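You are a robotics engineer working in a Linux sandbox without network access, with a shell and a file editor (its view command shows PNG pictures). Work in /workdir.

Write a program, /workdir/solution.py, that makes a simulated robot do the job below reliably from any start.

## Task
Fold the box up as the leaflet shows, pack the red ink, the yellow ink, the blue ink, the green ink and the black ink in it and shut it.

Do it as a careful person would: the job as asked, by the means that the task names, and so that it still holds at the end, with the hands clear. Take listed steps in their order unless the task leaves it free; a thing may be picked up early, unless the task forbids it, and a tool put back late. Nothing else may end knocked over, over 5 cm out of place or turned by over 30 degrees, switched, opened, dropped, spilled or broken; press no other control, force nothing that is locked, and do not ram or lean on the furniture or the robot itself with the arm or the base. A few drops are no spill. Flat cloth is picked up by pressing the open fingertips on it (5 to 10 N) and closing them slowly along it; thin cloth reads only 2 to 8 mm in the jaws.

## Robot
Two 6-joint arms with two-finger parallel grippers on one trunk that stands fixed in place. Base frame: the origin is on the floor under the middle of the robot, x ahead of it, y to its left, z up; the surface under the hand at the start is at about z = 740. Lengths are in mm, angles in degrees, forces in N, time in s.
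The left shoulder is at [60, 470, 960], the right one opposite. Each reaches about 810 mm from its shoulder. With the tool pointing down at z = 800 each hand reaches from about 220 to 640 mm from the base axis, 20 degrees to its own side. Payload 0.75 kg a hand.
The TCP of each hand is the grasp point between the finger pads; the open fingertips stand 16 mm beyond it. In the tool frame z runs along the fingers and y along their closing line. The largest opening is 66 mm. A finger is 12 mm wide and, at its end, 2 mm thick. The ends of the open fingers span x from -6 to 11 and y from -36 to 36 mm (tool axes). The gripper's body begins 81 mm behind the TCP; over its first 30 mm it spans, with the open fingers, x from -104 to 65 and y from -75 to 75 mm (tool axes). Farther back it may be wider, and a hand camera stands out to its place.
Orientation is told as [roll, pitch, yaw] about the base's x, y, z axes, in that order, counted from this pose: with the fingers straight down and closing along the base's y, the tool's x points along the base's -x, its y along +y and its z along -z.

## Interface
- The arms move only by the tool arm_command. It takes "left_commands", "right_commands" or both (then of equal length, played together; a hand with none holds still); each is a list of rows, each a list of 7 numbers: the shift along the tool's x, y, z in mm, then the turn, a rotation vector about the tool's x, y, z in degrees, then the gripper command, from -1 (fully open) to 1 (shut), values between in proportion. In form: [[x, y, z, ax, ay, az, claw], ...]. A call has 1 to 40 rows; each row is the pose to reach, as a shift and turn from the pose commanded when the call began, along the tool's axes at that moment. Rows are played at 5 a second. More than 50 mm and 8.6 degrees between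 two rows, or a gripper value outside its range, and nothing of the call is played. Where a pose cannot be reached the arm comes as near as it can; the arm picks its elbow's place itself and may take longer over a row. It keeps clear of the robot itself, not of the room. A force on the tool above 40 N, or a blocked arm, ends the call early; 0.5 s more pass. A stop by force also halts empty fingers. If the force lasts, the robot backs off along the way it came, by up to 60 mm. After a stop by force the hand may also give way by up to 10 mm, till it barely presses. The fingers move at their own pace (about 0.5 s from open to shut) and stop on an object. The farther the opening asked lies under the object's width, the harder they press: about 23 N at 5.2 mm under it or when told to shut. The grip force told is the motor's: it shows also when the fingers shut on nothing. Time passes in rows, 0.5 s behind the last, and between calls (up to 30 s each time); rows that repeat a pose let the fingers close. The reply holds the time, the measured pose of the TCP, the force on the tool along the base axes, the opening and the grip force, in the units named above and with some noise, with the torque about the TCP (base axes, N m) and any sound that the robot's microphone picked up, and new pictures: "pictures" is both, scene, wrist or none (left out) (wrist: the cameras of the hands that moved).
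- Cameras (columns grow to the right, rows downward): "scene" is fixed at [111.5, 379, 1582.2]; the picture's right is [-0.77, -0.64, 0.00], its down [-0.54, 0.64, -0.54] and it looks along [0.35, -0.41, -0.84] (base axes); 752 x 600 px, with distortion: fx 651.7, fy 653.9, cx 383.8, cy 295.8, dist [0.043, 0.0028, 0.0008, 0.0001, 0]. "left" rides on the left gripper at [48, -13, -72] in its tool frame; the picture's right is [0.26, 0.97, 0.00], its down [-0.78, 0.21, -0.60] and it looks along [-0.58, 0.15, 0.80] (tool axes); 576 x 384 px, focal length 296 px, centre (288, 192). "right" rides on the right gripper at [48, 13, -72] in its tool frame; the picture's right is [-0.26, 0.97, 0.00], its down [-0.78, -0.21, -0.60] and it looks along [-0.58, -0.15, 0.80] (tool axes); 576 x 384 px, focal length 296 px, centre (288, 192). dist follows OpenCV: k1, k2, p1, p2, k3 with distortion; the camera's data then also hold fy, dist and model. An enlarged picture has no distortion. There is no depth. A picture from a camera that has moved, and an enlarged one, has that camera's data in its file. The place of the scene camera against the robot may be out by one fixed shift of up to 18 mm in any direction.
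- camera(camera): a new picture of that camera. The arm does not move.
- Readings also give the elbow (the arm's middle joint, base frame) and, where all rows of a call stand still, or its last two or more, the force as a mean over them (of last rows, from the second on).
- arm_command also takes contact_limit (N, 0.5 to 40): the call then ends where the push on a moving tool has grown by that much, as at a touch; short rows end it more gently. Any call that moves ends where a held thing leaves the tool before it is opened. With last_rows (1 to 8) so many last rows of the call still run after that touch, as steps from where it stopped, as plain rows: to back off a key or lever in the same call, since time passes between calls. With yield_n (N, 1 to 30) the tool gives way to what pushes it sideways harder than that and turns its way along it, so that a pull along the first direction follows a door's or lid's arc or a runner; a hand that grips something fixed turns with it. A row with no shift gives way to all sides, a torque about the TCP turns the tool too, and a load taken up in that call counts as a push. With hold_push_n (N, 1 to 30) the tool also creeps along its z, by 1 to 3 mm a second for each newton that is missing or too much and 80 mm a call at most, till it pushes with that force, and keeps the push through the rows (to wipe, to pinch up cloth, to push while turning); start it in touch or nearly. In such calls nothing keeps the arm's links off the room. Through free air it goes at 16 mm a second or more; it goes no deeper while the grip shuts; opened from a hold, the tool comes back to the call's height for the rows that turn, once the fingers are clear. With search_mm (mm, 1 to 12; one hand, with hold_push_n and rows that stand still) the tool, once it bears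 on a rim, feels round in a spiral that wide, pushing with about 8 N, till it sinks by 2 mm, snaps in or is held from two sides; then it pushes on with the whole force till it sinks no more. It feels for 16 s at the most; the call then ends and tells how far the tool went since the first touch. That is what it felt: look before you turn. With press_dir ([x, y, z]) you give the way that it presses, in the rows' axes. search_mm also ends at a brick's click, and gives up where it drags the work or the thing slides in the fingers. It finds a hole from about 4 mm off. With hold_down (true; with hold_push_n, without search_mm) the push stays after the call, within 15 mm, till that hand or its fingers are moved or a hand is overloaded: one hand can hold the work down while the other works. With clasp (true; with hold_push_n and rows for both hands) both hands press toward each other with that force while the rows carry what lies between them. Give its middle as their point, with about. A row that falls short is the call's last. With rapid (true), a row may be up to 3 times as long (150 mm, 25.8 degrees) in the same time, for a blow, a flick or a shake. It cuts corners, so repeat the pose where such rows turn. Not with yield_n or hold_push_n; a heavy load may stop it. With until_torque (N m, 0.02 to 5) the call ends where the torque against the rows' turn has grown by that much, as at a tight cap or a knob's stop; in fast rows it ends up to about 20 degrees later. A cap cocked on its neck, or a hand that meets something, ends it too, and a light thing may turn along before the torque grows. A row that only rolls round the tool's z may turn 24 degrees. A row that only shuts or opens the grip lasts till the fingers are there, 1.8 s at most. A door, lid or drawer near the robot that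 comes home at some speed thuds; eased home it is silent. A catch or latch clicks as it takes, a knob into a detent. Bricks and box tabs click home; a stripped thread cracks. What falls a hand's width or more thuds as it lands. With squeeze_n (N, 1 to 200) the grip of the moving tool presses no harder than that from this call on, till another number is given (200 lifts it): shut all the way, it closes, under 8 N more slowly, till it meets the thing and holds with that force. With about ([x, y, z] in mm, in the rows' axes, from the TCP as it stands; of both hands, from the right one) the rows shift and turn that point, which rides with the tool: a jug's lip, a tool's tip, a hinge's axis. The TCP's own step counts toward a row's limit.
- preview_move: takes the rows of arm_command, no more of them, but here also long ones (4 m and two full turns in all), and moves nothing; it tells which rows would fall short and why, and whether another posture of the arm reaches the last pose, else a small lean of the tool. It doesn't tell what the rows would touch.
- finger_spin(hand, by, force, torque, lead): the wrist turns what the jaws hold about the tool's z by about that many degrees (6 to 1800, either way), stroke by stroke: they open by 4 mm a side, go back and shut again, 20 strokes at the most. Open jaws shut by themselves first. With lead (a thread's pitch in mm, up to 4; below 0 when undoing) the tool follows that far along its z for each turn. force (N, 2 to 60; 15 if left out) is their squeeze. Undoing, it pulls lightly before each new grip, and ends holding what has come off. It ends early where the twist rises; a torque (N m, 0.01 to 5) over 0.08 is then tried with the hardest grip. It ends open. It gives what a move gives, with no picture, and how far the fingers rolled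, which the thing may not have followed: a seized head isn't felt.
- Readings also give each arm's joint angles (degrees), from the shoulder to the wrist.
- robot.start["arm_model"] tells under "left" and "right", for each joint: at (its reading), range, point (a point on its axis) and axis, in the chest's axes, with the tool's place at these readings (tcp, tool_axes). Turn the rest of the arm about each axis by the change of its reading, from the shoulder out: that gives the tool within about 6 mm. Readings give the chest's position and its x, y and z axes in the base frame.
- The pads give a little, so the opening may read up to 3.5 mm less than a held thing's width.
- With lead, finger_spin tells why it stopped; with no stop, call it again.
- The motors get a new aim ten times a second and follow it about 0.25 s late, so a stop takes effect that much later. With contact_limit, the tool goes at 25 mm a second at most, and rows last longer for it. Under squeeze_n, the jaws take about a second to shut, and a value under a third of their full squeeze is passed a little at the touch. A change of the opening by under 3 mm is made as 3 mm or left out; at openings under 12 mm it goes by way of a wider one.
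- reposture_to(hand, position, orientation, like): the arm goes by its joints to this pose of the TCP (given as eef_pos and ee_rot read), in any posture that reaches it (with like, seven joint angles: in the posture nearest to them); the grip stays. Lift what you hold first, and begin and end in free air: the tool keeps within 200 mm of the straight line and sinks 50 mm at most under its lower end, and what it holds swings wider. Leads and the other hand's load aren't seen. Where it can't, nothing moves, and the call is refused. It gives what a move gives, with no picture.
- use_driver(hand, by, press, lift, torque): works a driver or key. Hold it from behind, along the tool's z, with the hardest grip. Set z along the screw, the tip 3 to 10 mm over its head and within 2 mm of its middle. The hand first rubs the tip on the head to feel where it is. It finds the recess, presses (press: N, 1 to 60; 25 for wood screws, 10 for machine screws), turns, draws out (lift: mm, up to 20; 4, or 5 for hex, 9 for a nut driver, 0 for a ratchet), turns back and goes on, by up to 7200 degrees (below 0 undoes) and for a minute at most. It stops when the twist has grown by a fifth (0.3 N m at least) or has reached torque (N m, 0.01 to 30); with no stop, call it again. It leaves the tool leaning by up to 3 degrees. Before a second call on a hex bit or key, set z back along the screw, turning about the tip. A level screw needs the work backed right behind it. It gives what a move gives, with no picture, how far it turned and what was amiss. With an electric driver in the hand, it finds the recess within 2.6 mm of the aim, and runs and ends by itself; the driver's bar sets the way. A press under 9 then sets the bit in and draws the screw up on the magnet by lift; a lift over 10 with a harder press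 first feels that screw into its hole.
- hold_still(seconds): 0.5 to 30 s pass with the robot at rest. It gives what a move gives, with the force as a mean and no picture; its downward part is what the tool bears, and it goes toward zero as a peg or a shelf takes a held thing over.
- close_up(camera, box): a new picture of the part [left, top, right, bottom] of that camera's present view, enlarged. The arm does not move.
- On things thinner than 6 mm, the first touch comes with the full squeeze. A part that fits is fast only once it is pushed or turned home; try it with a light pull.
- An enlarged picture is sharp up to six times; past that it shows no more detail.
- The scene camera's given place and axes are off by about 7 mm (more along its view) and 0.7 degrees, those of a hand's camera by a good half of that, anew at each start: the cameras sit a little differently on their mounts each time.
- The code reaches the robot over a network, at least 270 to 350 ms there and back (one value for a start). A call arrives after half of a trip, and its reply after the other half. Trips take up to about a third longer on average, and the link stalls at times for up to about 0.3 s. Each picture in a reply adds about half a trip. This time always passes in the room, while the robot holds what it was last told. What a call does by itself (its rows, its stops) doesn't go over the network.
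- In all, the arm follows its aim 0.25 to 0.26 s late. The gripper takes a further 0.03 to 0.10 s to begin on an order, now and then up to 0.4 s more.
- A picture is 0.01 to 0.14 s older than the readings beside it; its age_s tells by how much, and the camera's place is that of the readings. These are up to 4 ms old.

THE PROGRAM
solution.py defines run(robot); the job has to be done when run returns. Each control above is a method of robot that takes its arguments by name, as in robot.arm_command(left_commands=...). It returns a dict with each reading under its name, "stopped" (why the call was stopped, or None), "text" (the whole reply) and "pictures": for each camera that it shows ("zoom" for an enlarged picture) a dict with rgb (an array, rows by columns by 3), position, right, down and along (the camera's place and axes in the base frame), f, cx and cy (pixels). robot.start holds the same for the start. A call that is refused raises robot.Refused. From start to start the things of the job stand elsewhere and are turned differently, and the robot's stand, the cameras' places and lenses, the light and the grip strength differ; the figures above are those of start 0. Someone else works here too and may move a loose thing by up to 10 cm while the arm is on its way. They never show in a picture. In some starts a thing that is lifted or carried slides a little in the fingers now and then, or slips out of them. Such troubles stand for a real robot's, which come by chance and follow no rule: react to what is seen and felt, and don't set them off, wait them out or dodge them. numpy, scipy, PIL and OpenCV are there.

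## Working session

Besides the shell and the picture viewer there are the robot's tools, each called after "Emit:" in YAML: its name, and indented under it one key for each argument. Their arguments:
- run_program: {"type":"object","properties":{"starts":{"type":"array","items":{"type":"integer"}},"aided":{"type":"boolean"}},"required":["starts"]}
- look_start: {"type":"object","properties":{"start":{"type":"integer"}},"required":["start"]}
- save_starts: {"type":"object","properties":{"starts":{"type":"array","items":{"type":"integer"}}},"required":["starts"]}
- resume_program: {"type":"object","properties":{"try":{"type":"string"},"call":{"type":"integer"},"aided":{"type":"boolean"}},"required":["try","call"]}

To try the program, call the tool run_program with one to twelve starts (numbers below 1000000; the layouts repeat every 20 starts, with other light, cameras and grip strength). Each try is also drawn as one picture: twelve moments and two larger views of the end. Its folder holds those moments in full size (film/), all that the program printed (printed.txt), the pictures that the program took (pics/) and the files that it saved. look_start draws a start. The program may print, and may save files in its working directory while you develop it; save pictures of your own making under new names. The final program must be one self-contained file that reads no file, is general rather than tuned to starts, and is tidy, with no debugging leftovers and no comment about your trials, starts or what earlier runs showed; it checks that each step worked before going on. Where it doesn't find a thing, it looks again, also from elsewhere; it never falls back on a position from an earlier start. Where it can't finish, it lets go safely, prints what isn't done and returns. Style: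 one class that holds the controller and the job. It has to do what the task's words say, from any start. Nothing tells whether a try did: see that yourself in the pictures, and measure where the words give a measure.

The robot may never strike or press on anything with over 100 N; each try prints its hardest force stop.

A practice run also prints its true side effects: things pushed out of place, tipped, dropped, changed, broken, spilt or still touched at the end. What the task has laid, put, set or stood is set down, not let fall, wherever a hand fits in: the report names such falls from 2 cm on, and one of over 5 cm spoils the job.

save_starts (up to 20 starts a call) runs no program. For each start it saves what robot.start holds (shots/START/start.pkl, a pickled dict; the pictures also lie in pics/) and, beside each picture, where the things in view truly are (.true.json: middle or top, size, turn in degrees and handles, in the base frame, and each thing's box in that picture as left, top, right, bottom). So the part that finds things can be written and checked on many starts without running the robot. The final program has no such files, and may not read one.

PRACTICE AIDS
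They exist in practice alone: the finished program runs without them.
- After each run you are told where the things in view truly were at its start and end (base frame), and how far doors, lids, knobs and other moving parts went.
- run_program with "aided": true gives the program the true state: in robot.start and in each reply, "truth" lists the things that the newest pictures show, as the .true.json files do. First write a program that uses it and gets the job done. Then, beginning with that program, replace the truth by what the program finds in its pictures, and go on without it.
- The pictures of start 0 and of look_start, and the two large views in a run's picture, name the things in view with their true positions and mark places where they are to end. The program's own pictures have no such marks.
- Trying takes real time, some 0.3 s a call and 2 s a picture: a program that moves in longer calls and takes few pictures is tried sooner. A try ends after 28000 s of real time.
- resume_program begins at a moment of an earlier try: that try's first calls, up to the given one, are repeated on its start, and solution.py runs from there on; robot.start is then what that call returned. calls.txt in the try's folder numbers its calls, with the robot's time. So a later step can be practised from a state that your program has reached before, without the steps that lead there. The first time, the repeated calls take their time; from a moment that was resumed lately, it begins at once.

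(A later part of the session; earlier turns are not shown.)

Emit:
run_program:
  starts: [11,17,0,13,5,19]
  aided: true

```text
start 11: the program ran to its end; ended at 1141 s after 585 calls; force stops 0; side effects: none; picture: runs/047_start11/film.png
truly, at the start (base frame, mm): box middle [357.0, -140.0, 741.0], turned -172.0 degrees; red ink middle [418.0, 112.0, 750.0], turned 122.0 degrees; box inside top [357.0, -141.0, 743.0], turned -172.0 degrees; yellow ink middle [327.0, 200.0, 750.0], turned 66.0 degrees; blue ink middle [513.0, 68.0, 750.0], turned 91.0 degrees; green ink middle [403.0, 196.0, 750.0], turned -58.0 degrees; box front wall middle [343.0, -45.0, 741.0], turned to -0.0 degrees (shut 90.0, open 0.0); box wall top middle [339.0, -18.0, 741.0], turned to -0.0 degrees (shut 90.0, open 0.0); box inner wall middle [335.0, 9.0, 741.0], turned to 0.0 degrees (shut 90.0, open 0.0); box right front ear middle [229.0, -59.0, 741.0], turned to -0.0 degrees (shut 90.0, open 0.0); box right side middle [242.0, -156.0, 741.0], turned to 0.0 degrees (shut 90.0, open 0.0); box left front ear middle [457.0, -27.0, 741.0], turned to -0.0 degrees (shut 90.0, open 0.0); box left side middle [471.0, -123.0, 741.0], turned to 0.0 degrees (shut 90.0, open 0.0); box back wall middle [370.0, -234.0, 741.0], turned to -0.0 degrees (shut 90.0, open 0.0); box right back ear middle [256.0, -250.0, 741.0], turned to 0.0 degrees (shut 90.0, open 0.0); box left back ear middle [484.0, -218.0, 741.0], turned to 0.0 degrees (shut 90.0, open 0.0)
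truly, at the end (base frame, mm): box middle [364.0, -78.0, 741.0], turned -180.0 degrees; box inside top [364.0, -79.0, 743.0], turned -180.0 degrees; box lid middle [364.0, -85.0, 787.0], turned to 94.3 degrees (shut 90.0, open 0.0); box wall top middle [363.0, -9.0, 790.0], turned to 75.8 degrees (shut 90.0, open 0.0); box back wall middle [364.0, -150.0, 766.0], turned to 87.5 degrees (shut 90.0, open 0.0); box front wall middle [363.0, -6.0, 766.0], turned to 89.6 degrees (shut 90.0, open 0.0); box right back ear middle [299.0, -146.0, 766.0], turned to 89.4 degrees (shut 90.0, open 0.0); box inner wall middle [363.0, -13.0, 768.0], turned to 103.1 degrees (shut 90.0, open 0.0); box lid flap middle [363.0, -17.0, 766.0], turned to 85.4 degrees (shut 90.0, open 0.0); box right front ear middle [301.0, -9.0, 766.0], turned to 89.6 degrees (shut 90.0, open 0.0); box left lid wing middle [451.0, -82.0, 769.0], turned to 88.4 degrees (shut 90.0, open 0.0); box right lid wing middle [276.0, -83.0, 769.0], turned to 87.8 degrees (shut 90.0, open 0.0); box left side middle [455.0, -77.0, 766.0], turned to 89.6 degrees (shut 90.0, open 0.0); box right side middle [272.0, -78.0, 766.0], turned to 89.6 degrees (shut 90.0, open 0.0); box leaflet middle [684.0, -160.0, 873.0], turned -90.0 degrees
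truly, parts that move: box front wall turns from 90 (shut) to 0 (open) degrees: -0 at the start, -0.5 to 93.1 on the way, 89.6 at the end; box wall top turns from 90 (shut) to 0 (open) degrees: -0 at the start, -1.2 to 79.9 on the way, 75.8 at the end; box inner wall turns from 90 (shut) to 0 (open) degrees: 0 at the start, -1.2 to 120 on the way, 103.1 at the end; box right front ear turns from 90 (shut) to 0 (open) degrees: -0 at the start, -5.6 to 142.1 on the way, 89.6 at the end; box right side turns from 90 (shut) to 0 (open) degrees: 0 at the start, 0 to 137.2 on the way, 89.6 at the end; box left front ear turns from 90 (shut) to 0 (open) degrees: -0 at the start, -3.9 to 143.8 on the way, 89.6 at the end; box left side turns from 90 (shut) to 0 (open) degrees: 0 at the start, 0 to 136.3 on the way, 89.6 at the end; box back wall turns from 90 (shut) to 0 (open) degrees: -0 at the start, -0.7 to 90.5 on the way, 87.5 at the end
0)  e(0 1 0)  | wt=77 bw=29
   445 carry red left 8.2 [418.7 114.1 746.9] [ 324.9 -107.8  749.9] [ 0.2 -0.2 -0.9]
   449 inks red[419 115]e2 blue[514  70]e1
   451 took [ -53 -193    7] F [2 0 6]  d(-0 -1 -0) op41/25
   462 inks red[ 323 -108]e1
   462 packed red [-1.7 -0.5  0. ]
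== 462 t938 pack the yellow ink
   465 see q0.93 (367 -80 180)  e(-0 1 0)  | 
   465 carry yellow left 7.6 [327.8 201.8 746.9] [ 409.1 -107.2  749.9] [ 0.1 -0.5 -0.9]
   470 inks yellow[328 201]e1 green[404 197]e1
   472 took [  37 -279    7] F [ 6 -4  5]  d(0 -1 -0) op41/25
   483 inks yellow[ 410 -110]e2
   483 packed yellow [ 0.4 -3.2  0. ]
== 483 t974 pack the blue ink
   486 see q0.98 (368 -80 180)  e(-1 1 0)  | 
   486 carry blue left 8.8 [514.3  70.2 746.9] [325.5 -54.1 749.9] [ 0.1 -0.1 -1. ]
   491 inks blue[514  71]e2 black[573 158]e3
   493 took [-148 -150    7] F [ 12 -10   4]  d(1 -1 -0) op41/25
   504 inks red[ 323 -109]e1 blue[324 -55]e1
   504 packed blue [-1.8 -1.4  0. ]
== 504 t1007 pack the green ink
   507 see q0.96 (367 -79 180)  e(0 1 0)  | 
   507 carry green left 0.2 [403.6 196.9 746.9] [408.6 -53.2 749.9] [ 0.3 -0.2 -0.9]
   512 inks green[403 198]e2 black[571 157]e3
   514 took [ -37 -276    8] F [ 1 -1  6]  d(-0 -1 -0) op41/25
   525 inks yellow[ 409 -111]e1 blue[324 -55]e0 green[408 -53]e1
   525 packed green [-0.9  0.3  0. ]
== 525 t1040 pack the black ink
   528 see q0.95 (367 -80 180)  e(-1 1 0)  | 
   528 carry black left 0.3 [571.3 157.3 746.9] [366.9 -80.6 749.9] [ 0.3 -0.2 -0.9]
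   533 inks black[573 158]e3
   535 took [-207 -237    7] F [ 5 -2  5]  d(1 -1 -0) op41/25
   546 inks red[ 319 -114]e1 yellow[ 409 -111]e1 green[410 -51]e1 black[367 -81]e1
   546 packed black [ 0.2 -0.1  0. ]
== 546 t1073 shut the lid
   555 see q0.92 (367 -79 180)  e(-1 0 0)  | 
   558 up [ -2  86 100] F [6 4 4] bw=88 lid=7 d(-0 1 -0) op60/0
   559 ajar [-1 52 53] F [5 3 7] fbe=90 lid=61 d(-0 1 -0) op63/2
   563 see q0.96 (367 -80 180)  e(0 0 0)  | nbe=90
   564 at flap [  1 -68  98] F [ 4 -7  4]  d(-0 -0 -0) op50/0
   565 tuck 64 90 [  1 -61  88] F [ 6 -9  4] flap=88 lid=66 d(-0 -0 -0) op50/0
   566 tuck 67 108 [ -1 -58  78] F [  4 -12   5] bw=85 flap=97 lid=75 d(-0 1 -0) op50/0
   567 tuck 80 104 [ -1 -60  56] F [ 1 -5  8] flap=106 lid=83 d(-0 1 -0) op50/0
   568 off [  0 -97  84] F [-6  7 -6] flap=92 d(1 -2 -0) op50/0
   569 down [-1 51 30] F [ 1  0 10] iw=103 flap=86 lid=93 d(1 -1 -0) op64/2
   577 VISION q0.91 (366 -78 180) lid:94 e(0 1 0) fbe-13 | 
END t1141 585

start 17: the program ran to its end; ended at 1380 s after 717 calls; force stops 0; side effects: none; picture: runs/047_start17/film.png
truly, at the start (base frame, mm): box middle [410.0, -250.0, 741.0], turned 166.0 degrees; red ink middle [515.0, 45.0, 750.0], turned -5.0 degrees; box inside top [409.0, -251.0, 743.0], turned 166.0 degrees; yellow ink middle [382.0, 56.0, 750.0], turned -14.0 degrees; blue ink middle [594.0, -146.0, 750.0], turned -88.0 degrees; green ink middle [302.0, -16.0, 750.0], turned 153.0 degrees; black ink middle [537.0, -29.0, 750.0], turned -56.0 degrees; box back wall middle [387.0, -343.0, 741.0], turned to -0.0 degrees (shut 90.0, open 0.0); box right back ear middle [275.0, -315.0, 741.0], turned to 0.0 degrees (shut 90.0, open 0.0); box lid middle [365.0, -431.0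, 741.0], turned to -0.0 degrees (shut 90.0, open 0.0); box right side middle [297.0, -222.0, 741.0], turned to 0.0 degrees (shut 90.0, open 0.0); box right lid wing middle [262.0, -408.0, 741.0], turned to 0.0 degrees (shut 90.0, open 0.0); box left back ear middle [499.0, -370.0, 741.0], turned to 0.0 degrees (shut 90.0, open 0.0); box right front ear middle [321.0, -128.0, 741.0], turned to -0.0 degrees (shut 90.0, open 0.0); box inner wall middle [446.0, -104.0, 741.0], turned to 0.0 degrees (shut 90.0, open 0.0); box left side middle [522.0, -277.0, 741.0], turned to 0.0 degrees (shut 90.0, open 0.0)
truly, at the end (base frame, mm): box middle [368.0, -67.0, 741.0], turned -179.0 degrees; box inside top [368.0, -69.0, 743.0], turned -179.0 degrees; box lid middle [368.0, -74.0, 786.0], turned to 95.3 degrees (shut 90.0, open 0.0); box wall top middle [367.0, 2.0, 790.0], turned to 80.8 degrees (shut 90.0, open 0.0); box back wall middle [370.0, -140.0, 766.0], turned to 87.5 degrees (shut 90.0, open 0.0); box right back ear middle [305.0, -137.0, 766.0], turned to 89.4 degrees (shut 90.0, open 0.0); box front wall middle [367.0, 5.0, 766.0], turned to 89.5 degrees (shut 90.0, open 0.0); box inner wall middle [367.0, -2.0, 767.0], turned to 98.2 degrees (shut 90.0, open 0.0); box lid flap middle [367.0, -7.0, 763.0], turned to 84.4 degrees (shut 90.0, open 0.0); box right front ear middle [304.0, 0.0, 766.0], turned to 89.6 degrees (shut 90.0, open 0.0); box left lid wing middle [456.0, -70.0, 768.0], turned to 87.8 degrees (shut 90.0, open 0.0); box right lid wing middle [281.0, -74.0, 768.0], turned to 87.8 degrees (shut 90.0, open 0.0); box left side middle [460.0, -65.0, 766.0], turned to 89.8 degrees (shut 90.0, open 0.0); box right side middle [277.0, -69.0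, 766.0], turned to 89.8 degrees (shut 90.0, open 0.0); box leaflet middle [734.0, -310.0, 873.0], turned -90.0 degrees
truly, parts that move: box back wall turns from 90 (shut) to 0 (open) degrees: -0 at the start, -0.7 to 90.5 on the way, 87.5 at the end; box right back ear turns from 90 (shut) to 0 (open) degrees: 0 at the start, -4.5 to 142.9 on the way, 89.4 at the end; box lid turns from 90 (shut) to 0 (open) degrees: -0 at the start, -14.6 to 95.5 on the way, 95.3 at the end; box right side turns from 90 (shut) to 0 (open) degrees: 0 at the start, 0 to 136.7 on the way, 89.8 at the end; box right lid wing turns from 90 (shut) to 0 (open) degrees: 0 at the start, -0.3 to 142.3 on the way, 87.8 at the end; box left back ear turns from 90 (shut) to 0 (open) degrees: 0 at the start, -3.5 to 143.3 on the way, 89.4 at the end; box right front ear turns from 90 (shut) to 0 (open) degrees: -0 at the start, -4.5 to 144.2 on the way, 89.6 at the end; box inner wall turns from 90 (shut) to 0 (open) degrees: 0 at the start, -0.8 to 108.8 on the way, 98.2 at the end
e=84 iw=99
   575 carry red left 8.2 [484.7  60.6 747.1] [ 324.1 -108.1  750.1] [ 0.2 -0.2 -0.9]
   579 inks red[485  61]e7 blue[ 601 -159]e11 black[558   4]e9
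   581 took [-121 -137    5] F [ 3 -4  4]  d(1 -1 1) op40/33
   592 inks red[ 323 -106]e2
   592 packed red [-1.5  2.   0. ]
== 592 t1159 pack the yellow ink
   595 see q0.93 (367 -79 180)  e(-1 -0 -1)  | 
   595 carry yellow left 7.8 [384.5  52.1 747.1] [ 409.1 -106.8  750.1] [ 0.2 -0.4 -0.9]
   600 inks yellow[387  50]e6 blue[ 602 -156]e10
   602 took [ -23 -128    6] F [ 4 -5  3]  d(1 0 1) op40/33
   613 inks yellow[ 407 -107]e4 blue[ 597 -153]e5 black[556   8]e5
   613 packed yellow [-1.7 -0.1  0. ]
== 613 t1193 pack the blue ink
   616 see q0.98 (367 -80 180)  e(-1 1 -1)  | 
   616 carry blue right 5.6 [ 597.3 -153.2  747.1] [325.  -54.3 750.1] [ 0.1  0.1 -1. ]
   622 inks blue[ 595 -153]e3
   624 took [-227   78    3] F [-3 -2  6]  d(1 -1 1) op40/33
   635 inks blue[324 -52]e3 green[303  49]e4
   635 packed blue [-1.1  1.9  0. ]
== 635 t1236 pack the green ink
   638 see q0.94 (367 -79 180)  e(-2 -0 -1)  | 
   638 carry green right 6.2 [302.9  49.2 747.1] [409.1 -52.8 750.1] [ 0.1  0.2 -1. ]
   643 inks green[304  49]e5
   645 took [  57 -128    6] F [5 8 4]  d(2 0 1) op40/33
   656 inks green[409 -55]e3 black[556   8]e5
   656 packed green [-0.3 -2.2  0. ]
== 656 t1268 pack the black ink
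   659 see q0.97 (367 -79 181)  e(-2 0 -0)  | 
   659 carry black left -0.3 [556.    7.9 747.1] [367.3 -80.4 750.1] [ 0.4 -0.3 -0.9]
   665 inks black[558   3]e9
   667 took [-196  -77    9] F [ 11 -10   5]  d(2 -0 0) op40/33
   678 inks red[ 322 -104]e3 yellow[ 408 -106]e4 blue[325 -53]e3 green[409 -55]e4 black[360 -82]e3
   678 packed black [-7.4 -1.7  0. ]
== 678 t1308 shut the lid
   687 see q0.92 (368 -79 180)  e(-2 -0 -1)  | 
   690 up [-1 86 98] F [6 5 3] bw=89 lid=6 d(2 2 1) op58/0
   691 ajar [-3 52 51] F [5 4 6] lid=64 fbe=90 d(2 2 1) op62/1
   695 see q0.78 (366 -78 181)  e(-1 -3 -0) bw-8 nbe-11 | nbe=90
   696 at flap [ -1 -69  95] F [ 4 -6  4]  d(1 3 0) op50/0
   697 tuck 73 90 [ -1 -59  85] F [ 5 -9  5] lid=74 flap=88 d(1 3 0) op50/0
   698 tuck 76 108 [ -2 -57  73] F [  4 -11   4] bw=86 flap=111 d(1 4 0) op50/0
   699 tuck 80 104 [  0 -59  67] F [-1 -1  3] lid=78 flap=108 d(1 4 0) op50/0
   700 off [  -1 -105   83] F [-6  7 -6] flap=93 d(1 3 0) op50/0
   701 down [-2 50 28] F [ 6  7 12] lid=96 flap=84 d(-0 1 0) op62/24
   709 VISION q0.92 (369 -72 181) lid:95 e(-2 0 -0) fbe-15 | 
END t1380 717

start 0: the program ran to its end; ended at 1493 s after 776 calls; force stops 3, the hardest at 40 N; side effects: inkbox lid is still touched; picture: runs/047_start0/film.png
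truly, at the start (base frame, mm): box middle [421.0, -100.0, 741.0], turned 155.0 degrees; red ink middle [296.0, 247.0, 750.0], turned -162.0 degrees; box inside top [421.0, -102.0, 743.0], turned 155.0 degrees; yellow ink middle [378.0, 156.0, 750.0], turned 130.0 degrees; blue ink middle [463.0, 159.0, 750.0], turned -46.0 degrees; green ink middle [456.0, 235.0, 750.0], turned 123.0 degrees; black ink middle [619.0, 200.0, 750.0], turned -156.0 degrees; box right side middle [317.0, -50.0, 741.0], turned to 0.0 degrees (shut 90.0, open 0.0); box right back ear middle [276.0, -137.0, 741.0], turned to 0.0 degrees (shut 90.0, open 0.0); box right front ear middle [359.0, 37.0, 741.0], turned to -0.0 degrees (shut 90.0, open 0.0); box back wall middle [380.0, -187.0, 741.0], turned to -0.0 degrees (shut 90.0, open 0.0); box right lid wing middle [245.0, -226.0, 741.0], turned to 0.0 degrees (shut 90.0, open 0.0); box front wall middle [463.0, -14.0, 741.0], turned to -0.0 degrees (shut 90.0, open 0.0); box lid middle [341.0, -268.0, 741.0], turned to -0.0 degrees (shut 90.0, open 0.0); box wall top middle [474.0, 11.0, 741.0], turned to -0.0 degrees (shut 90.0, open 0.0); box inner wall middle [486.0, 35.0, 741.0], turned to -0.0 degrees (shut 90.0, open 0.0)
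truly, at the end (base frame, mm): box middle [408.0, -87.0, 741.0], turned -175.0 degrees; box wall top middle [403.0, -19.0, 790.0], turned to 87.0 degrees (shut 90.0, open 0.0); box lid flap middle [402.0, -9.0, 792.0], turned to 7.4 degrees (shut 90.0, open 0.0); box inner wall middle [403.0, -23.0, 766.0], turned to 92.1 degrees (shut 90.0, open 0.0); box front wall middle [402.0, -16.0, 766.0], turned to 89.5 degrees (shut 90.0, open 0.0); box right lid wing middle [321.0, -98.0, 774.0], turned to 88.0 degrees (shut 90.0, open 0.0); box lid middle [408.0, -95.0, 792.0], turned to 91.0 degrees (shut 90.0, open 0.0); box right side middle [317.0, -95.0, 766.0], turned to 90.5 degrees (shut 90.0, open 0.0); box back wall middle [414.0, -160.0, 766.0], turned to 87.2 degrees (shut 90.0, open 0.0); box left lid wing middle [496.0, -84.0, 774.0], turned to 88.2 degrees (shut 90.0, open 0.0); box left side middle [499.0, -80.0, 766.0], turned to 91.3 degrees (shut 90.0, open 0.0); box leaflet middle [723.0, -101.0, 873.0], turned -88.0 degrees
truly, parts that move: box right side turns from 90 (shut) to 0 (open) degrees: 0 at the start, 0 to 141.8 on the way, 90.5 at the end; box right back ear turns from 90 (shut) to 0 (open) degrees: 0 at the start, -15.6 to 142.1 on the way, 89.4 at the end; box right front ear turns from 90 (shut) to 0 (open) degrees: -0 at the start, -15.7 to 143.2 on the way, 89.6 at the end; box back wall turns from 90 (shut) to 0 (open) degrees: -0 at the start, -0.5 to 90.5 on the way, 87.2 at the end; box right lid wing turns from 90 (shut) to 0 (open) degrees: 0 at the start, 0 to 144.8 on the way, 88 at the end; box front wall turns from 90 (shut) to 0 (open) degrees: -0 at the start, -0.1 to 92.3 on the way, 89.5 at the end; box lid turns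 from 90 (shut) to 0 (open) degrees: -0 at the start, -11.6 to 91 on the way, 91 at the end; box wall top turns from 90 (shut) to 0 (open) degrees: -0 at the start, -0.3 to 87 on the way, 87 at the end
id=60
   690 at flap [ -1 -54 125] F [ 6 -8  3] nbe=89 lid=69 fbe=89 d(1 1 1) op50/0
   691 tuck 63 90 [ -1 -45 110] F [ 6 -8  4] bw=86 lid=74 d(1 1 1) op50/0
   692 tuck 66 108 [  2 -42 100] F [ 5 -8  4]  d(0 1 1) op50/0
   693 tuck 80 104 [  1 -48  71] F [1 0 6] bw=90 lid=84 flap=53 d(0 0 1) op50/0
   694 off [ -2 -98  84] F [-6  7 -7] flap=45 d(0 0 1) op50/0
   695 down [ 1 48 34] F [ 1  4 16] flap=40 d(-1 -1 1) op65/4
   ! 697 ['stopped in row 3 (right hand): the held thing left the tool; the commanded pose is now the measured one']
Trying to shut the lid: stopped in row 3 (right hand): the held thing left the tool; the commanded pose is now the measured one
== 697 t1343 find the box again
   715 VISION q0.95 (382 -57 183) bw:87 lid:83 flap:60 nbe:77 nW:77 fbe:77 fW:75 e(-0 -1 -0) nbe-13 nW-11 fW-14 fbe-13 | ns=90 flap=56 fs=91
   717 inks 
== 717 t1378 shut the lid
   723 VISION q0.92 (381 -57 183)  e(-0 -1 -0) nbe-12 nW-11 fW-14 fbe-14 | 
   ! 724 ['stopped in row 7 (left hand): the force on the tool passed its limit at 40 N (the readings are from after the ']
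Trying to shut the lid: stopped in row 7 (left hand): the force on the tool passed its limit at 40 N (the readings are from after the stop); the commanded pose is now the measured one
== 724 t1395 find the box again
   741 VISION q0.86 (387 -69 183) bw:85 lid:83 flap:48 nbe:75 nW:77 fbe:75 fW:76 e(1 -1 -1) nbe-14 nW-11 flap+20 fW-12 fbe-15 | bw=87 wt=85 iw=94 flap=28
   743 inks 
== 743 t1427 fold the flap
   749 VISION q0.81 (388 -69 183)  e(0 -1 -1) nbe-13 nW-10 fW-13 fbe-15 | 
   ! 750 ['stopped in row 7 (left hand): the force on the tool passed its limit at 40 N (the readings are from after the ']
Trying to fold the flap: stopped in row 7 (left hand): the force on the tool passed its limit at 40 N (the readings are from after the stop); the commanded pose is now the measured one
== 750 t1444 find the box again
   767 VISION q0.84 (395 -82 184) bw:85 lid:85 flap:31 nbe:75 nW:77 fbe:75 fW:74 e(1 -1 -1) nbe-15 nW-11 fW-14 fbe-15 | 
   769 inks 
== 769 t1476 fold the flap
   775 VISION q0.96 (396 -82 184)  e(0 -1 -1) nbe-13 nW-11 fW-14 fbe-17 | 
   ! 776 ['stopped in row 7 (left hand): the force on the tool passed its limit at 40 N (the readings are from after the ']
Trying to fold the flap: stopped in row 7 (left hand): the force on the tool passed its limit at 40 N (the readings are from after the stop); the commanded pose is now the measured one
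== 776 t1493 find the box again
END t1493 776

start 13: the program ran to its end; ended at 1207 s after 652 calls; force stops 1, the hardest at 40 N; side effects: none; picture: runs/047_start13/film.png
truly, at the start (base frame, mm): box middle [318.0, -250.0, 741.0], turned -177.0 degrees; red ink middle [367.0, -19.0, 750.0], turned -31.0 degrees; box inside top [318.0, -252.0, 743.0], turned -177.0 degrees; yellow ink middle [461.0, -28.0, 750.0], turned -13.0 degrees; blue ink middle [462.0, 100.0, 750.0], turned -64.0 degrees; green ink middle [601.0, -33.0, 750.0], turned -180.0 degrees; black ink middle [347.0, 57.0, 750.0], turned 3.0 degrees; box left side middle [433.0, -243.0, 741.0], turned to 0.0 degrees (shut 90.0, open 0.0); box left back ear middle [438.0, -338.0, 741.0], turned to 0.0 degrees (shut 90.0, open 0.0); box left front ear middle [427.0, -146.0, 741.0], turned to -0.0 degrees (shut 90.0, open 0.0); box leaflet middle [658.0, -296.0, 873.0], turned -85.0 degrees; box back wall middle [323.0, -346.0, 741.0], turned to -0.0 degrees (shut 90.0, open 0.0); box left lid wing middle [433.0, -433.0, 741.0], turned to 0.0 degrees (shut 90.0, open 0.0); box front wall middle [312.0, -154.0, 741.0], turned to -0.0 degrees (shut 90.0, open 0.0); box wall top middle [311.0, -127.0, 741.0], turned to -0.0 degrees (shut 90.0, open 0.0); box lid middle [328.0, -436.0, 741.0], turned to -0.0 degrees (shut 90.0, open 0.0)
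truly, at the end (base frame, mm): box middle [352.0, -108.0, 741.0], turned 178.0 degrees; red ink middle [416.0, 50.0, 750.0], turned -23.0 degrees; box inside top [352.0, -110.0, 743.0], turned 178.0 degrees; yellow ink middle [512.0, 52.0, 750.0], turned -4.0 degrees; blue ink middle [462.0, 100.0, 750.0], turned -64.0 degrees; green ink middle [601.0, -33.0, 750.0], turned -180.0 degrees; black ink middle [347.0, 57.0, 750.0], turned 3.0 degrees; box wall top middle [354.0, -40.0, 790.0], turned to 82.3 degrees (shut 90.0, open 0.0); box right front ear middle [292.0, -38.0, 766.0], turned to 89.6 degrees (shut 90.0, open 0.0); box left back ear middle [416.0, -182.0, 766.0], turned to 82.6 degrees (shut 90.0, open 0.0); box inner wall middle [354.0, -43.0, 767.0], turned to 96.8 degrees (shut 90.0, open 0.0); box front wall middle [354.0, -36.0, 766.0], turned to 89.4 degrees (shut 90.0, open 0.0); box right back ear middle [285.0, -178.0, 766.0], turned to 82.2 degrees (shut 90.0, open 0.0); box back wall middle [350.0, -204.0, 742.0], turned to 0.1 degrees (shut 90.0, open 0.0); box right side middle [260.0, -106.0, 766.0], turned to 89.0 degrees (shut 90.0, open 0.0); box left side middle [444.0, -111.0, 766.0], turned to 88.9 degrees (shut 90.0, open 0.0)
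truly, parts that move: box left side turns from 90 (shut) to 0 (open) degrees: 0 at the start, 0 to 136.1 on the way, 88.9 at the end; box left back ear turns from 90 (shut) to 0 (open) degrees: 0 at the start, -3.3 to 141.8 on the way, 82.6 at the end; box left front ear turns from 90 (shut) to 0 (open) degrees: -0 at the start, -3.3 to 142.7 on the way, 89.6 at the end; box back wall turns from 90 (shut) to 0 (open) degrees: -0 at the start, -0.7 to 2.2 on the way, 0.1 at the end; box left lid wing turns from 90 (shut) to 0 (open) degrees: 0 at the start, 0 to 0.4 on the way, 0.3 at the end; box front wall turns from 90 (shut) to 0 (open) degrees: -0 at the start, -0.2 to 95.1 on the way, 89.4 at the end; box wall top turns from 90 (shut) to 0 (open) degrees: -0 at the start, -1.1 to 98.1 on the way, 82.3 at the end; box lid turns from 90 (shut) to 0 (open) degrees: -0 at the start, -0.3 to 0.1 on the way, -0.2 at the end
9 31]  d(0 1 0) op8/22
   514 wiped 22 [ 47 -70  10] F [ 6 -3 31]  d(0 1 0) op8/22
   518 wiped 10 [ 47 -69   9] F [ 7 -8 22]  d(0 0 0) op8/17
   520 wiped 16 [ 47 -69   9] F [ 2  0 26]  d(0 0 0) op8/18
   522 wiped 22 [ 47 -69   6] F [ 0  5 27]  d(0 0 0) op8/17
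   534 VISION q0.90 (346 -108 178) fw:89 wt:56 iw:38 e(-1 -0 -1) wt-26 iw-59 | 
== 534 t1010 roll the front wall in till it clicks
   541 VISION q0.90 (346 -108 178)  e(-2 -0 -1) wt-25 iw-61 | 
   550 VISION q0.90 (346 -108 178)  e(-1 -1 -1) wt-23 iw-61 | 
   552 rolled [ 45 -81  12] F [  7 -14   2]  d(1 1 1) op40/0
   555 pinched [ 45 -69   5] F [-1 -2  0]  d(0 1 1) op8/22
   557 wiped 10 [ 45 -70   3] F [-9 19 15]  d(0 1 1) op8/21
   559 wiped 16 [ 45 -70   3] F [-7 15 21]  d(0 1 1) op8/21
   561 wiped 22 [ 45 -70   3] F [ 0  2 23]  d(0 1 1) op8/20
   565 wiped 10 [ 47 -70   7] F [ 5 -4 20]  d(0 0 1) op8/23
   567 wiped 16 [ 47 -70   7] F [-3 11 29]  d(0 0 1) op8/22
   569 wiped 22 [ 47 -70   7] F [ 4 -4 28]  d(0 0 1) op8/22
   573 wiped 10 [ 47 -70  11] F [-1  7 24]  d(0 1 1) op9/18
   575 wiped 16 [ 46 -70   8] F [ 1  5 24]  d(0 1 1) op9/18
   577 wiped 22 [ 46 -70   7] F [ 0  4 29]  d(0 1 1) op9/17
   589 VISION q0.90 (346 -108 178) fw:88 wt:56 iw:35 e(-1 -0 -1) wt-26 iw-62 | 
== 589 t1102 roll the front wall in till it clicks
   596 VISION q0.90 (347 -108 178)  e(-1 -0 -1) wt-25 iw-61 | 
   605 VISION q0.90 (346 -108 178)  e(-1 -1 -1) wt-23 iw-61 | 
   607 rolled [ 46 -81  12] F [  7 -12   2]  d(1 1 1) op40/0
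   610 pinched [ 46 -69   4] F [-5  5 -1]  d(-0 2 1) op9/18
   612 wiped 10 [ 46 -70   3] F [-1  8 15]  d(-0 2 1) op9/18
   614 wiped 16 [ 46 -70   3] F [ 0  5 18]  d(-0 2 1) op9/18
   616 wiped 22 [ 45 -70   3] F [-5 12 25]  d(1 2 1) op9/18
   620 wiped 10 [ 48 -69   7] F [ 0  4 21]  d(1 1 -0) op8/22
   622 wiped 16 [ 48 -69   7] F [ 3  0 27]  d(1 1 -0) op8/22
   624 wiped 22 [ 48 -69   6] F [ 0  4 31]  d(1 1 -0) op8/22
   628 wiped 10 [ 48 -69   8] F [ 7 -5 22]  d(1 1 -0) op8/18
   630 wiped 16 [ 47 -69   8] F [ 1  1 24]  d(1 1 -0) op8/17
   632 wiped 22 [ 47 -69   6] F [ 0  2 27]  d(1 1 -0) op8/17
   644 VISION q0.91 (347 -108 178) fw:89 wt:54 iw:39 e(-1 -1 -0) wt-28 iw-58 | 
Stopped: could not roll the front wall in till it clicks. Not done: roll the front wall in till it clicks; raise the back wall; fold the near wing in; fold the far wing in; fold the flap; pack the red ink; pack the yellow ink; pack the blue ink; pack the green ink; pack the black ink; shut the lid.
END t1206 652

start 5: the program ran to its end; ended at 1287 s after 634 calls; force stops 0; side effects: none; picture: runs/047_start5/film.png
truly, at the start (base frame, mm): box middle [466.0, -205.0, 741.0], turned 173.0 degrees; red ink middle [316.0, 10.0, 750.0], turned -113.0 degrees; box inside top [466.0, -207.0, 743.0], turned 173.0 degrees; yellow ink middle [635.0, 45.0, 750.0], turned 78.0 degrees; blue ink middle [423.0, 27.0, 750.0], turned -112.0 degrees; green ink middle [360.0, 119.0, 750.0], turned -123.0 degrees; black ink middle [519.0, 68.0, 750.0], turned 98.0 degrees; box back wall middle [455.0, -300.0, 741.0], turned to -0.0 degrees (shut 90.0, open 0.0); box right back ear middle [340.0, -285.0, 741.0], turned to 0.0 degrees (shut 90.0, open 0.0); box right front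 ear middle [364.0, -94.0, 741.0], turned to -0.0 degrees (shut 90.0, open 0.0); box right side middle [352.0, -191.0, 741.0], turned to 0.0 degrees (shut 90.0, open 0.0); box lid middle [443.0, -390.0, 741.0], turned to -0.0 degrees (shut 90.0, open 0.0); box right lid wing middle [339.0, -380.0, 741.0], turned to 0.0 degrees (shut 90.0, open 0.0); box inner wall middle [485.0, -56.0, 741.0], turned to 0.0 degrees (shut 90.0, open 0.0); box wall top middle [481.0, -83.0, 741.0], turned to -0.0 degrees (shut 90.0, open 0.0); box left back ear middle [569.0, -314.0, 741.0], turned to 0.0 degrees (shut 90.0, open 0.0)
truly, at the end (base frame, mm): box middle [360.0, -70.0, 741.0], turned -179.0 degrees; box inside top [360.0, -72.0, 743.0], turned -179.0 degrees; box lid middle [360.0, -77.0, 787.0], turned to 94.4 degrees (shut 90.0, open 0.0); box wall top middle [359.0, -2.0, 790.0], turned to 78.2 degrees (shut 90.0, open 0.0); box back wall middle [362.0, -143.0, 766.0], turned to 87.5 degrees (shut 90.0, open 0.0); box right back ear middle [297.0, -140.0, 766.0], turned to 89.4 degrees (shut 90.0, open 0.0); box front wall middle [359.0, 1.0, 766.0], turned to 89.5 degrees (shut 90.0, open 0.0); box inner wall middle [359.0, -6.0, 767.0], turned to 100.7 degrees (shut 90.0, open 0.0); box lid flap middle [359.0, -10.0, 765.0], turned to 85.3 degrees (shut 90.0, open 0.0); box left lid wing middle [448.0, -73.0, 769.0], turned to 87.9 degrees (shut 90.0, open 0.0); box right front ear middle [296.0, -3.0, 766.0], turned to 89.6 degrees (shut 90.0, open 0.0); box right lid wing middle [273.0, -77.0, 769.0], turned to 87.8 degrees (shut 90.0, open 0.0); box left side middle [452.0, -68.0, 766.0], turned to 89.6 degrees (shut 90.0, open 0.0); box right side middle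 [269.0, -73.0, 766.0], turned to 89.6 degrees (shut 90.0, open 0.0); box leaflet middle [734.0, -210.0, 873.0], turned -90.0 degrees
truly, parts that move: box back wall turns from 90 (shut) to 0 (open) degrees: -0 at the start, -0.5 to 90.5 on the way, 87.5 at the end; box right back ear turns from 90 (shut) to 0 (open) degrees: 0 at the start, -4.7 to 142.7 on the way, 89.4 at the end; box right front ear turns from 90 (shut) to 0 (open) degrees: -0 at the start, -4.7 to 141.6 on the way, 89.6 at the end; box right side turns from 90 (shut) to 0 (open) degrees: 0 at the start, 0 to 136.8 on the way, 89.6 at the end; box lid turns from 90 (shut) to 0 (open) degrees: -0 at the start, -9.2 to 94.5 on the way, 94.4 at the end; box right lid wing turns from 90 (shut) to 0 (open) degrees: 0 at the start, 0 to 144.8 on the way, 87.8 at the end; box inner wall turns from 90 (shut) to 0 (open) degrees: 0 at the start, 0 to 110.1 on the way, 100.7 at the end; box wall top turns from 90 (shut) to 0 (open) degrees: -0 at the start, -0.3 to 87.9 on the way, 78.2 at the end
 nbe=84 flap=72
== 482 t1015 pack the red ink
   492 see q0.81 (364 -79 180)  e(1 -2 0)  | bw=31
   492 carry red left 8.2 [315.1  62.3 746.9] [ 321.6 -106.8  749.9] [ 0.2 -0.3 -0.9]
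   496 inks red[316  60]e2 green[367 114]e3
   498 took [  48 -140    8] F [-1 -1  6]  d(-1 2 -0) op41/33
   509 inks red[ 321 -105]e1
   509 packed red [-0.3  1.3  0. ]
== 509 t1063 pack the yellow ink
   512 see q0.82 (364 -81 180)  e(0 0 -0)  | 
   512 carry yellow left 5.3 [638.9  39.8 746.9] [ 406.3 -109.5  749.9] [ 0.5 -0.5 -0.7]
   517 inks yellow[640  40]e2
   519 took [-274 -120    6] F [15 -9  4]  d(-0 -0 0) op40/33
   530 inks yellow[ 408 -111]e1
   530 packed yellow [ 1.6 -1.8  0. ]
== 530 t1099 pack the blue ink
   533 see q0.91 (363 -79 180)  e(2 -2 0)  | 
   533 carry blue left 8.8 [454.3  49.2 746.9] [320.8 -53.4 749.9] [ 0. -0. -1.]
   538 inks blue[454  50]e1
   540 took [ -89 -131    6] F [ 4 -2  6]  d(-2 2 -0) op40/33
   551 inks red[ 321 -105]e1 blue[320 -54]e1
   551 packed blue [-0.5 -0.6  0. ]
== 551 t1133 pack the green ink
   554 see q0.88 (364 -77 180)  e(-0 -4 0)  | 
   554 carry green right 5.6 [366.7 113.9 746.9] [406.  -51.3 749.9] [ 0.2  0.3 -0.9]
   560 inks green[367 116]e3 black[527  64]e4
   562 took [  -1 -196    3] F [3 6 4]  d(0 4 -0) op40/33
   573 inks yellow[ 407 -110]e2 green[408 -51]e2 black[526  66]e4
   573 packed green [1.7 0.5 0. ]
== 573 t1176 pack the black ink
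   576 see q0.95 (364 -76 180)  e(-1 -5 0) bw-5 | 
   576 carry black left 0.1 [525.9  65.6 746.9] [364.2 -77.2 749.9] [ 0.3 -0.2 -0.9]
   582 inks black[524  64]e2
   584 took [-160 -145    6] F [ 5 -5  5]  d(1 5 -0) op40/33
   595 inks yellow[ 407 -111]e1 green[413 -51]e1 black[364 -80]e1
   595 packed black [-0.3 -3.   0. ]
== 595 t1217 shut the lid
   604 see q0.80 (364 -77 180)  e(-0 -5 0) bw-5 | 
   607 up [ 0 83 99] F [7 5 4] bw=90 lid=6 d(0 5 -0) op60/0
   608 ajar [ 0 53 52] F [6 4 6] lid=61 fbe=90 d(0 2 -0) op63/2
   612 see q0.89 (365 -78 180)  e(-2 -0 -1)  | nbe=90
   613 at flap [ -2 -70  98] F [ 6 -6  2]  d(1 0 1) op50/0
   614 tuck 65 90 [ -1 -62  89] F [  5 -11   4] lid=66 flap=86 d(1 0 1) op50/0
   615 tuck 68 108 [ -3 -60  79] F [  6 -12   5] bw=86 lid=76 flap=91 d(1 2 1) op50/0
   616 tuck 80 104 [ -3 -61  56] F [ 1 -4  8] lid=83 flap=105 d(1 2 1) op50/0
   617 off [ -3 -98  86] F [-7  7 -6] flap=92 d(2 -1 1) op50/0
   618 down [ 0 50 29] F [ 2  1 10] lid=93 flap=87 d(2 -1 1) op63/3
   626 see q0.85 (363 -72 181) lid:96 e(1 -3 0) bw-6 | 
END t1287 634

start 19: the program ran to its end; ended at 1527 s after 815 calls; force stops 2, the hardest at 55 N; side effects: none; picture: runs/047_start19/film.png
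truly, at the start (base frame, mm): box middle [395.0, -249.0, 741.0], turned 148.0 degrees; red ink middle [504.0, 146.0, 750.0], turned -26.0 degrees; box inside top [394.0, -250.0, 743.0], turned 148.0 degrees; yellow ink middle [341.0, 79.0, 750.0], turned -69.0 degrees; blue ink middle [448.0, 7.0, 750.0], turned 58.0 degrees; green ink middle [300.0, 179.0, 750.0], turned -94.0 degrees; black ink middle [524.0, -29.0, 750.0], turned -118.0 degrees; box right front ear middle [347.0, -105.0, 741.0], turned to -0.0 degrees (shut 90.0, open 0.0); box right side middle [296.0, -188.0, 741.0], turned to 0.0 degrees (shut 90.0, open 0.0); box front wall middle [445.0, -167.0, 741.0], turned to -0.0 degrees (shut 90.0, open 0.0); box wall top middle [459.0, -144.0, 741.0], turned to -0.0 degrees (shut 90.0, open 0.0); box right back ear middle [246.0, -269.0, 741.0], turned to 0.0 degrees (shut 90.0, open 0.0); box inner wall middle [473.0, -121.0, 741.0], turned to -0.0 degrees (shut 90.0, open 0.0); box back wall middle [344.0, -330.0, 741.0], turned to -0.0 degrees (shut 90.0, open 0.0); box left front ear middle [544.0, -226.0, 741.0], turned to -0.0 degrees (shut 90.0, open 0.0); box right lid wing middle [206.0, -355.0, 741.0], turned to 0.0 degrees (shut 90.0, open 0.0)
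truly, at the end (base frame, mm): box middle [362.0, -84.0, 741.0], turned 178.0 degrees; box inside top [362.0, -86.0, 743.0], turned 178.0 degrees; box lid middle [362.0, -91.0, 787.0], turned to 94.6 degrees (shut 90.0, open 0.0); box wall top middle [365.0, -16.0, 790.0], turned to 80.9 degrees (shut 90.0, open 0.0); box back wall middle [360.0, -157.0, 766.0], turned to 87.5 degrees (shut 90.0, open 0.0); box left back ear middle [424.0, -155.0, 766.0], turned to 89.4 degrees (shut 90.0, open 0.0); box front wall middle [365.0, -13.0, 766.0], turned to 89.5 degrees (shut 90.0, open 0.0); box right back ear middle [295.0, -150.0, 766.0], turned to 89.4 degrees (shut 90.0, open 0.0); box inner wall middle [365.0, -20.0, 767.0], turned to 98.1 degrees (shut 90.0, open 0.0); box lid flap middle [365.0, -24.0, 765.0], turned to 85.1 degrees (shut 90.0, open 0.0); box right front ear middle [303.0, -14.0, 766.0], turned to 89.6 degrees (shut 90.0, open 0.0); box left lid wing middle [450.0, -93.0, 769.0], turned to 88.9 degrees (shut 90.0, open 0.0); box right lid wing middle [275.0, -86.0, 769.0], turned to 87.8 degrees (shut 90.0, open 0.0); box left side middle [454.0, -88.0, 766.0], turned to 89.6 degrees (shut 90.0, open 0.0); box right side middle [271.0, -81.0, 766.0], turned to 89.6 degrees (shut 90.0, open 0.0); box leaflet middle [684.0, -160.0, 873.0], turned -90.0 degrees
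truly, parts that move: box right front ear turns from 90 (shut) to 0 (open) degrees: -0 at the start, -27.9 to 140.4 on the way, 89.6 at the end; box right side turns from 90 (shut) to 0 (open) degrees: 0 at the start, 0 to 146.5 on the way, 89.6 at the end; box front wall turns from 90 (shut) to 0 (open) degrees: -0 at the start, -1.3 to 92.1 on the way, 89.5 at the end; box wall top turns from 90 (shut) to 0 (open) degrees: -0 at the start, -0.7 to 93.9 on the way, 80.9 at the end; box right back ear turns from 90 (shut) to 0 (open) degrees: 0 at the start, -27.9 to 141.8 on the way, 89.4 at the end; box inner wall turns from 90 (shut) to 0 (open) degrees: -0 at the start, -0.6 to 108.7 on the way, 98.1 at the end; box back wall turns from 90 (shut) to 0 (open) degrees: -0 at the start, -1.4 to 90.5 on the way, 87.5 at the end; box left front ear turns from 90 (shut) to 0 (open) degrees: -0 at the start, -4.1 to 141.6 on the way, 89.6 at the end
98 139]e1 blue[451  46]e1
   674 carry red left 8.2 [598.2 139.4 746.9] [ 323.2 -108.7  749.9] [ 0.3 -0.2 -0.9]
   679 inks red[598 140]e1 black[555   9]e1
   681 took [-234 -221    7] F [ 1 -2  5]  d(0 0 -0) op40/33
   692 inks red[ 322 -108]e1
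   692 packed red [-1.6  0.9  0. ]
== 692 t1328 pack the yellow ink
   695 see q0.94 (366 -85 178)  e(-0 1 -0)  | 
   695 carry yellow left 7.8 [346.1  80.2 746.9] [ 407.3 -115.1  749.9] [ 0.1 -0.5 -0.9]
   700 inks yellow[345  80]e0
   702 took [  26 -163    6] F [ 5 -5  4]  d(0 -1 0) op40/33
   713 inks yellow[ 406 -114]e1 black[556   9]e1
   713 packed yellow [-1.5  1.5  0. ]
== 713 t1362 pack the blue ink
   716 see q0.98 (366 -85 178)  e(-0 1 -0)  | 
   716 carry blue left 8.5 [451.3  45.6 746.9] [325.5 -57.5 749.9] [ 0.1 -0.1 -1. ]
   721 inks blue[451  45]e1 black[555   8]e1
   723 took [ -80 -134    3] F [ 6 -7  3]  d(0 -1 0) op41/33
   734 inks red[ 321 -108]e1 blue[325 -59]e1
   734 packed blue [-0.9 -2.   0. ]
== 734 t1393 pack the green ink
   737 see q0.96 (366 -85 178)  e(-0 1 -0)  | 
   737 carry green left -0.4 [304.4 181.  746.9] [409.1 -61.  749.9] [ 0.1 -0.3 -0.9]
   742 inks red[ 321 -112]e6 green[303 179]e1
   744 took [  73 -260    6] F [-1  1  5]  d(0 -1 0) op40/33
   755 inks yellow[ 405 -114]e1 blue[324 -59]e0 green[407 -62]e0
   755 packed green [-2.  -1.1  0. ]
== 755 t1427 pack the black ink
   758 see q0.95 (366 -85 178)  e(-0 0 -0)  | 
   758 carry black left -0.1 [555.4   8.4 746.9] [366.2 -86.2 749.9] [ 0.4 -0.3 -0.9]
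   763 inks black[556   9]e1
   765 took [-188 -102    4] F [ 6 -5  2]  d(0 -0 0) op41/33
   776 inks red[ 316 -111]e1 yellow[ 406 -114]e1 blue[324 -58]e0 green[417 -60]e1 black[365 -89]e0
   776 packed black [-1.1 -2.6  0. ]
== 776 t1460 shut the lid
   785 see q0.94 (366 -84 178)  e(-0 -0 -0)  | 
   788 up [-1 84 98] F [6 5 3] bw=89 lid=6 d(0 1 0) op60/0
   789 ajar [ 0 52 52] F [6 5 6] nbe=90 lid=62 fbe=90 d(0 1 0) op64/1
   793 see q0.81 (367 -87 178)  e(-1 -0 -0)  | 
   794 at flap [  2 -69 102] F [ 6 -7  2]  d(1 0 0) op50/0
   795 tuck 64 90 [  2 -60  89] F [  7 -11   4] lid=68 flap=83 d(-0 0 0) op49/0
   796 tuck 67 108 [  0 -58  81] F [  6 -12   6] bw=85 lid=75 flap=92 d(-1 2 0) op50/0
   797 tuck 80 104 [  0 -62  56] F [ 4 -7  8] lid=84 flap=103 d(-1 2 -1) op50/1
   798 off [ -2 -99  84] F [-7  7 -7] flap=92 d(1 0 0) op50/0
   799 down [-1 50 29] F [ 0  1 10] lid=94 flap=86 d(1 0 0) op64/3
   807 see q0.91 (367 -85 178) lid:89 e(-1 1 -0) lid-5 | 
END t1527 815
```

```bash
cat > /workdir/pr <<'E'
#!/bin/bash
r=${1%_*}; s=${1#*_}; [ "$r" = "$1" ] && s='*'
d=$(ls -d /workdir/runs/$(printf %03d $r)_start$s | head -1); grep -v '^\.\.\.\.' $d/printed.txt | grep -v '^$' | cut -c1-${2:-200}
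E
cd /workdir; for s in 11 17 0 13 5 19; do echo "#### $s"; ./pr 47_$s | grep -E "Trying|calibration|^fix|  ! " | cut -c1-230; done
```

```text
#### 11
   45 calibration 0.3784864406230609 1.0 [np.float64(1.0), np.float64(0.99), np.float64(0.99), np.float64(0.97), np.float64(1.0), np.float64(0.99), np.float64(0.95), np.float64(0.97), np.float64(0.99)
fix [ 1.8  1.2 -0.1] yaw 0.4
   ! 354 ['heard: click, click']
#### 17
   45 calibration 0.46528454891184345 0.994475138121547 [np.float64(0.95), np.float64(0.99), np.float64(0.98), np.float64(0.98), np.float64(1.0), np.float64(0.91), np.float64(0.95), np.float64(0.95), 
fix [-1.2 -5.3  0.1] yaw -0.1
   ! 483 ['heard: click, click']
#### 0
   46 calibration 0.48137606991353166 1.0 [np.float64(0.99), np.float64(0.98), np.float64(1.0), np.float64(0.98), np.float64(1.0), np.float64(0.97), np.float64(0.99), np.float64(1.0), np.float64(0.97)
fix [-5.8 -5.1 -0. ] yaw -1.0
   ! 435 ['heard: click, click']
   ! 653 ['stopped in row 3 (right hand): the held thing left the tool; the commanded pose is now the measured one']
Trying to shut the lid: stopped in row 3 (right hand): the held thing left the tool; the commanded pose is now the measured one
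   ! 697 ['stopped in row 3 (right hand): the held thing left the tool; the commanded pose is now the measured one']
Trying to shut the lid: stopped in row 3 (right hand): the held thing left the tool; the commanded pose is now the measured one
   ! 724 ['stopped in row 7 (left hand): the force on the tool passed its limit at 40 N (the readings are from after the ']
Trying to shut the lid: stopped in row 7 (left hand): the force on the tool passed its limit at 40 N (the readings are from after the stop); the commanded pose is now the measured one
   ! 750 ['stopped in row 7 (left hand): the force on the tool passed its limit at 40 N (the readings are from after the ']
Trying to fold the flap: stopped in row 7 (left hand): the force on the tool passed its limit at 40 N (the readings are from after the stop); the commanded pose is now the measured one
   ! 776 ['stopped in row 7 (left hand): the force on the tool passed its limit at 40 N (the readings are from after the ']
Trying to fold the flap: stopped in row 7 (left hand): the force on the tool passed its limit at 40 N (the readings are from after the stop); the commanded pose is now the measured one
#### 13
   45 calibration 0.3467459297113726 0.9382716049382716 [np.float64(0.91), np.float64(0.94), np.float64(0.98), np.float64(0.92), np.float64(0.85), np.float64(0.87), np.float64(0.98), np.float64(0.98),
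fix [-6.6 -0.2  0. ] yaw -0.1
   ! 58 ['stopped in row 3 (left hand): the held thing left the tool; the commanded pose is now the measured one']
Trying to put the red ink aside: stopped in row 3 (left hand): the held thing left the tool; the commanded pose is now the measured one
   ! 402 ['heard: click, click', 'stopped in row 8 (right hand): the force on the tool passed its limit at 40 N (the readings are from after the']
Trying to roll the front wall in till it clicks: stopped in row 8 (right hand): the force on the tool passed its limit at 40 N (the readings are from after the stop); the commanded pose is now the mea
#### 5
   46 calibration 0.3599427463755053 0.994535519125683 [np.float64(0.98), np.float64(0.99), np.float64(1.0), np.float64(0.98), np.float64(1.0), np.float64(0.79), np.float64(0.98), np.float64(0.99), np
fix [ 3.7 -5.2 -0.1] yaw -0.4
Trying to put the blue ink aside: the blue ink was missed
   ! 401 ['heard: click, click']
#### 19
   45 calibration 0.4205026407819118 0.9695290858725761 [np.float64(0.99), np.float64(0.99), np.float64(0.97), np.float64(0.99), np.float64(0.99), np.float64(0.93), np.float64(1.0), np.float64(0.99), 
fix [ 4.   0.3 -0.1] yaw 0.4
   ! 312 ['stopped in row 7 (right hand): the force on the tool passed its limit at 55 N (the readings are from after the']
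Trying to fold the near front ear in: stopped in row 7 (right hand): the force on the tool passed its limit at 55 N (the readings are from after the stop); the commanded pose is now the measured one
   ! 533 ['stopped in row 8 (right hand): the force on the tool passed its limit at 40 N (the readings are from after the']
Trying to roll the front wall in till it clicks: stopped in row 8 (right hand): the force on the tool passed its limit at 40 N (the readings are from after the stop); the commanded pose is now the mea
   ! 579 ['heard: click, click']
```

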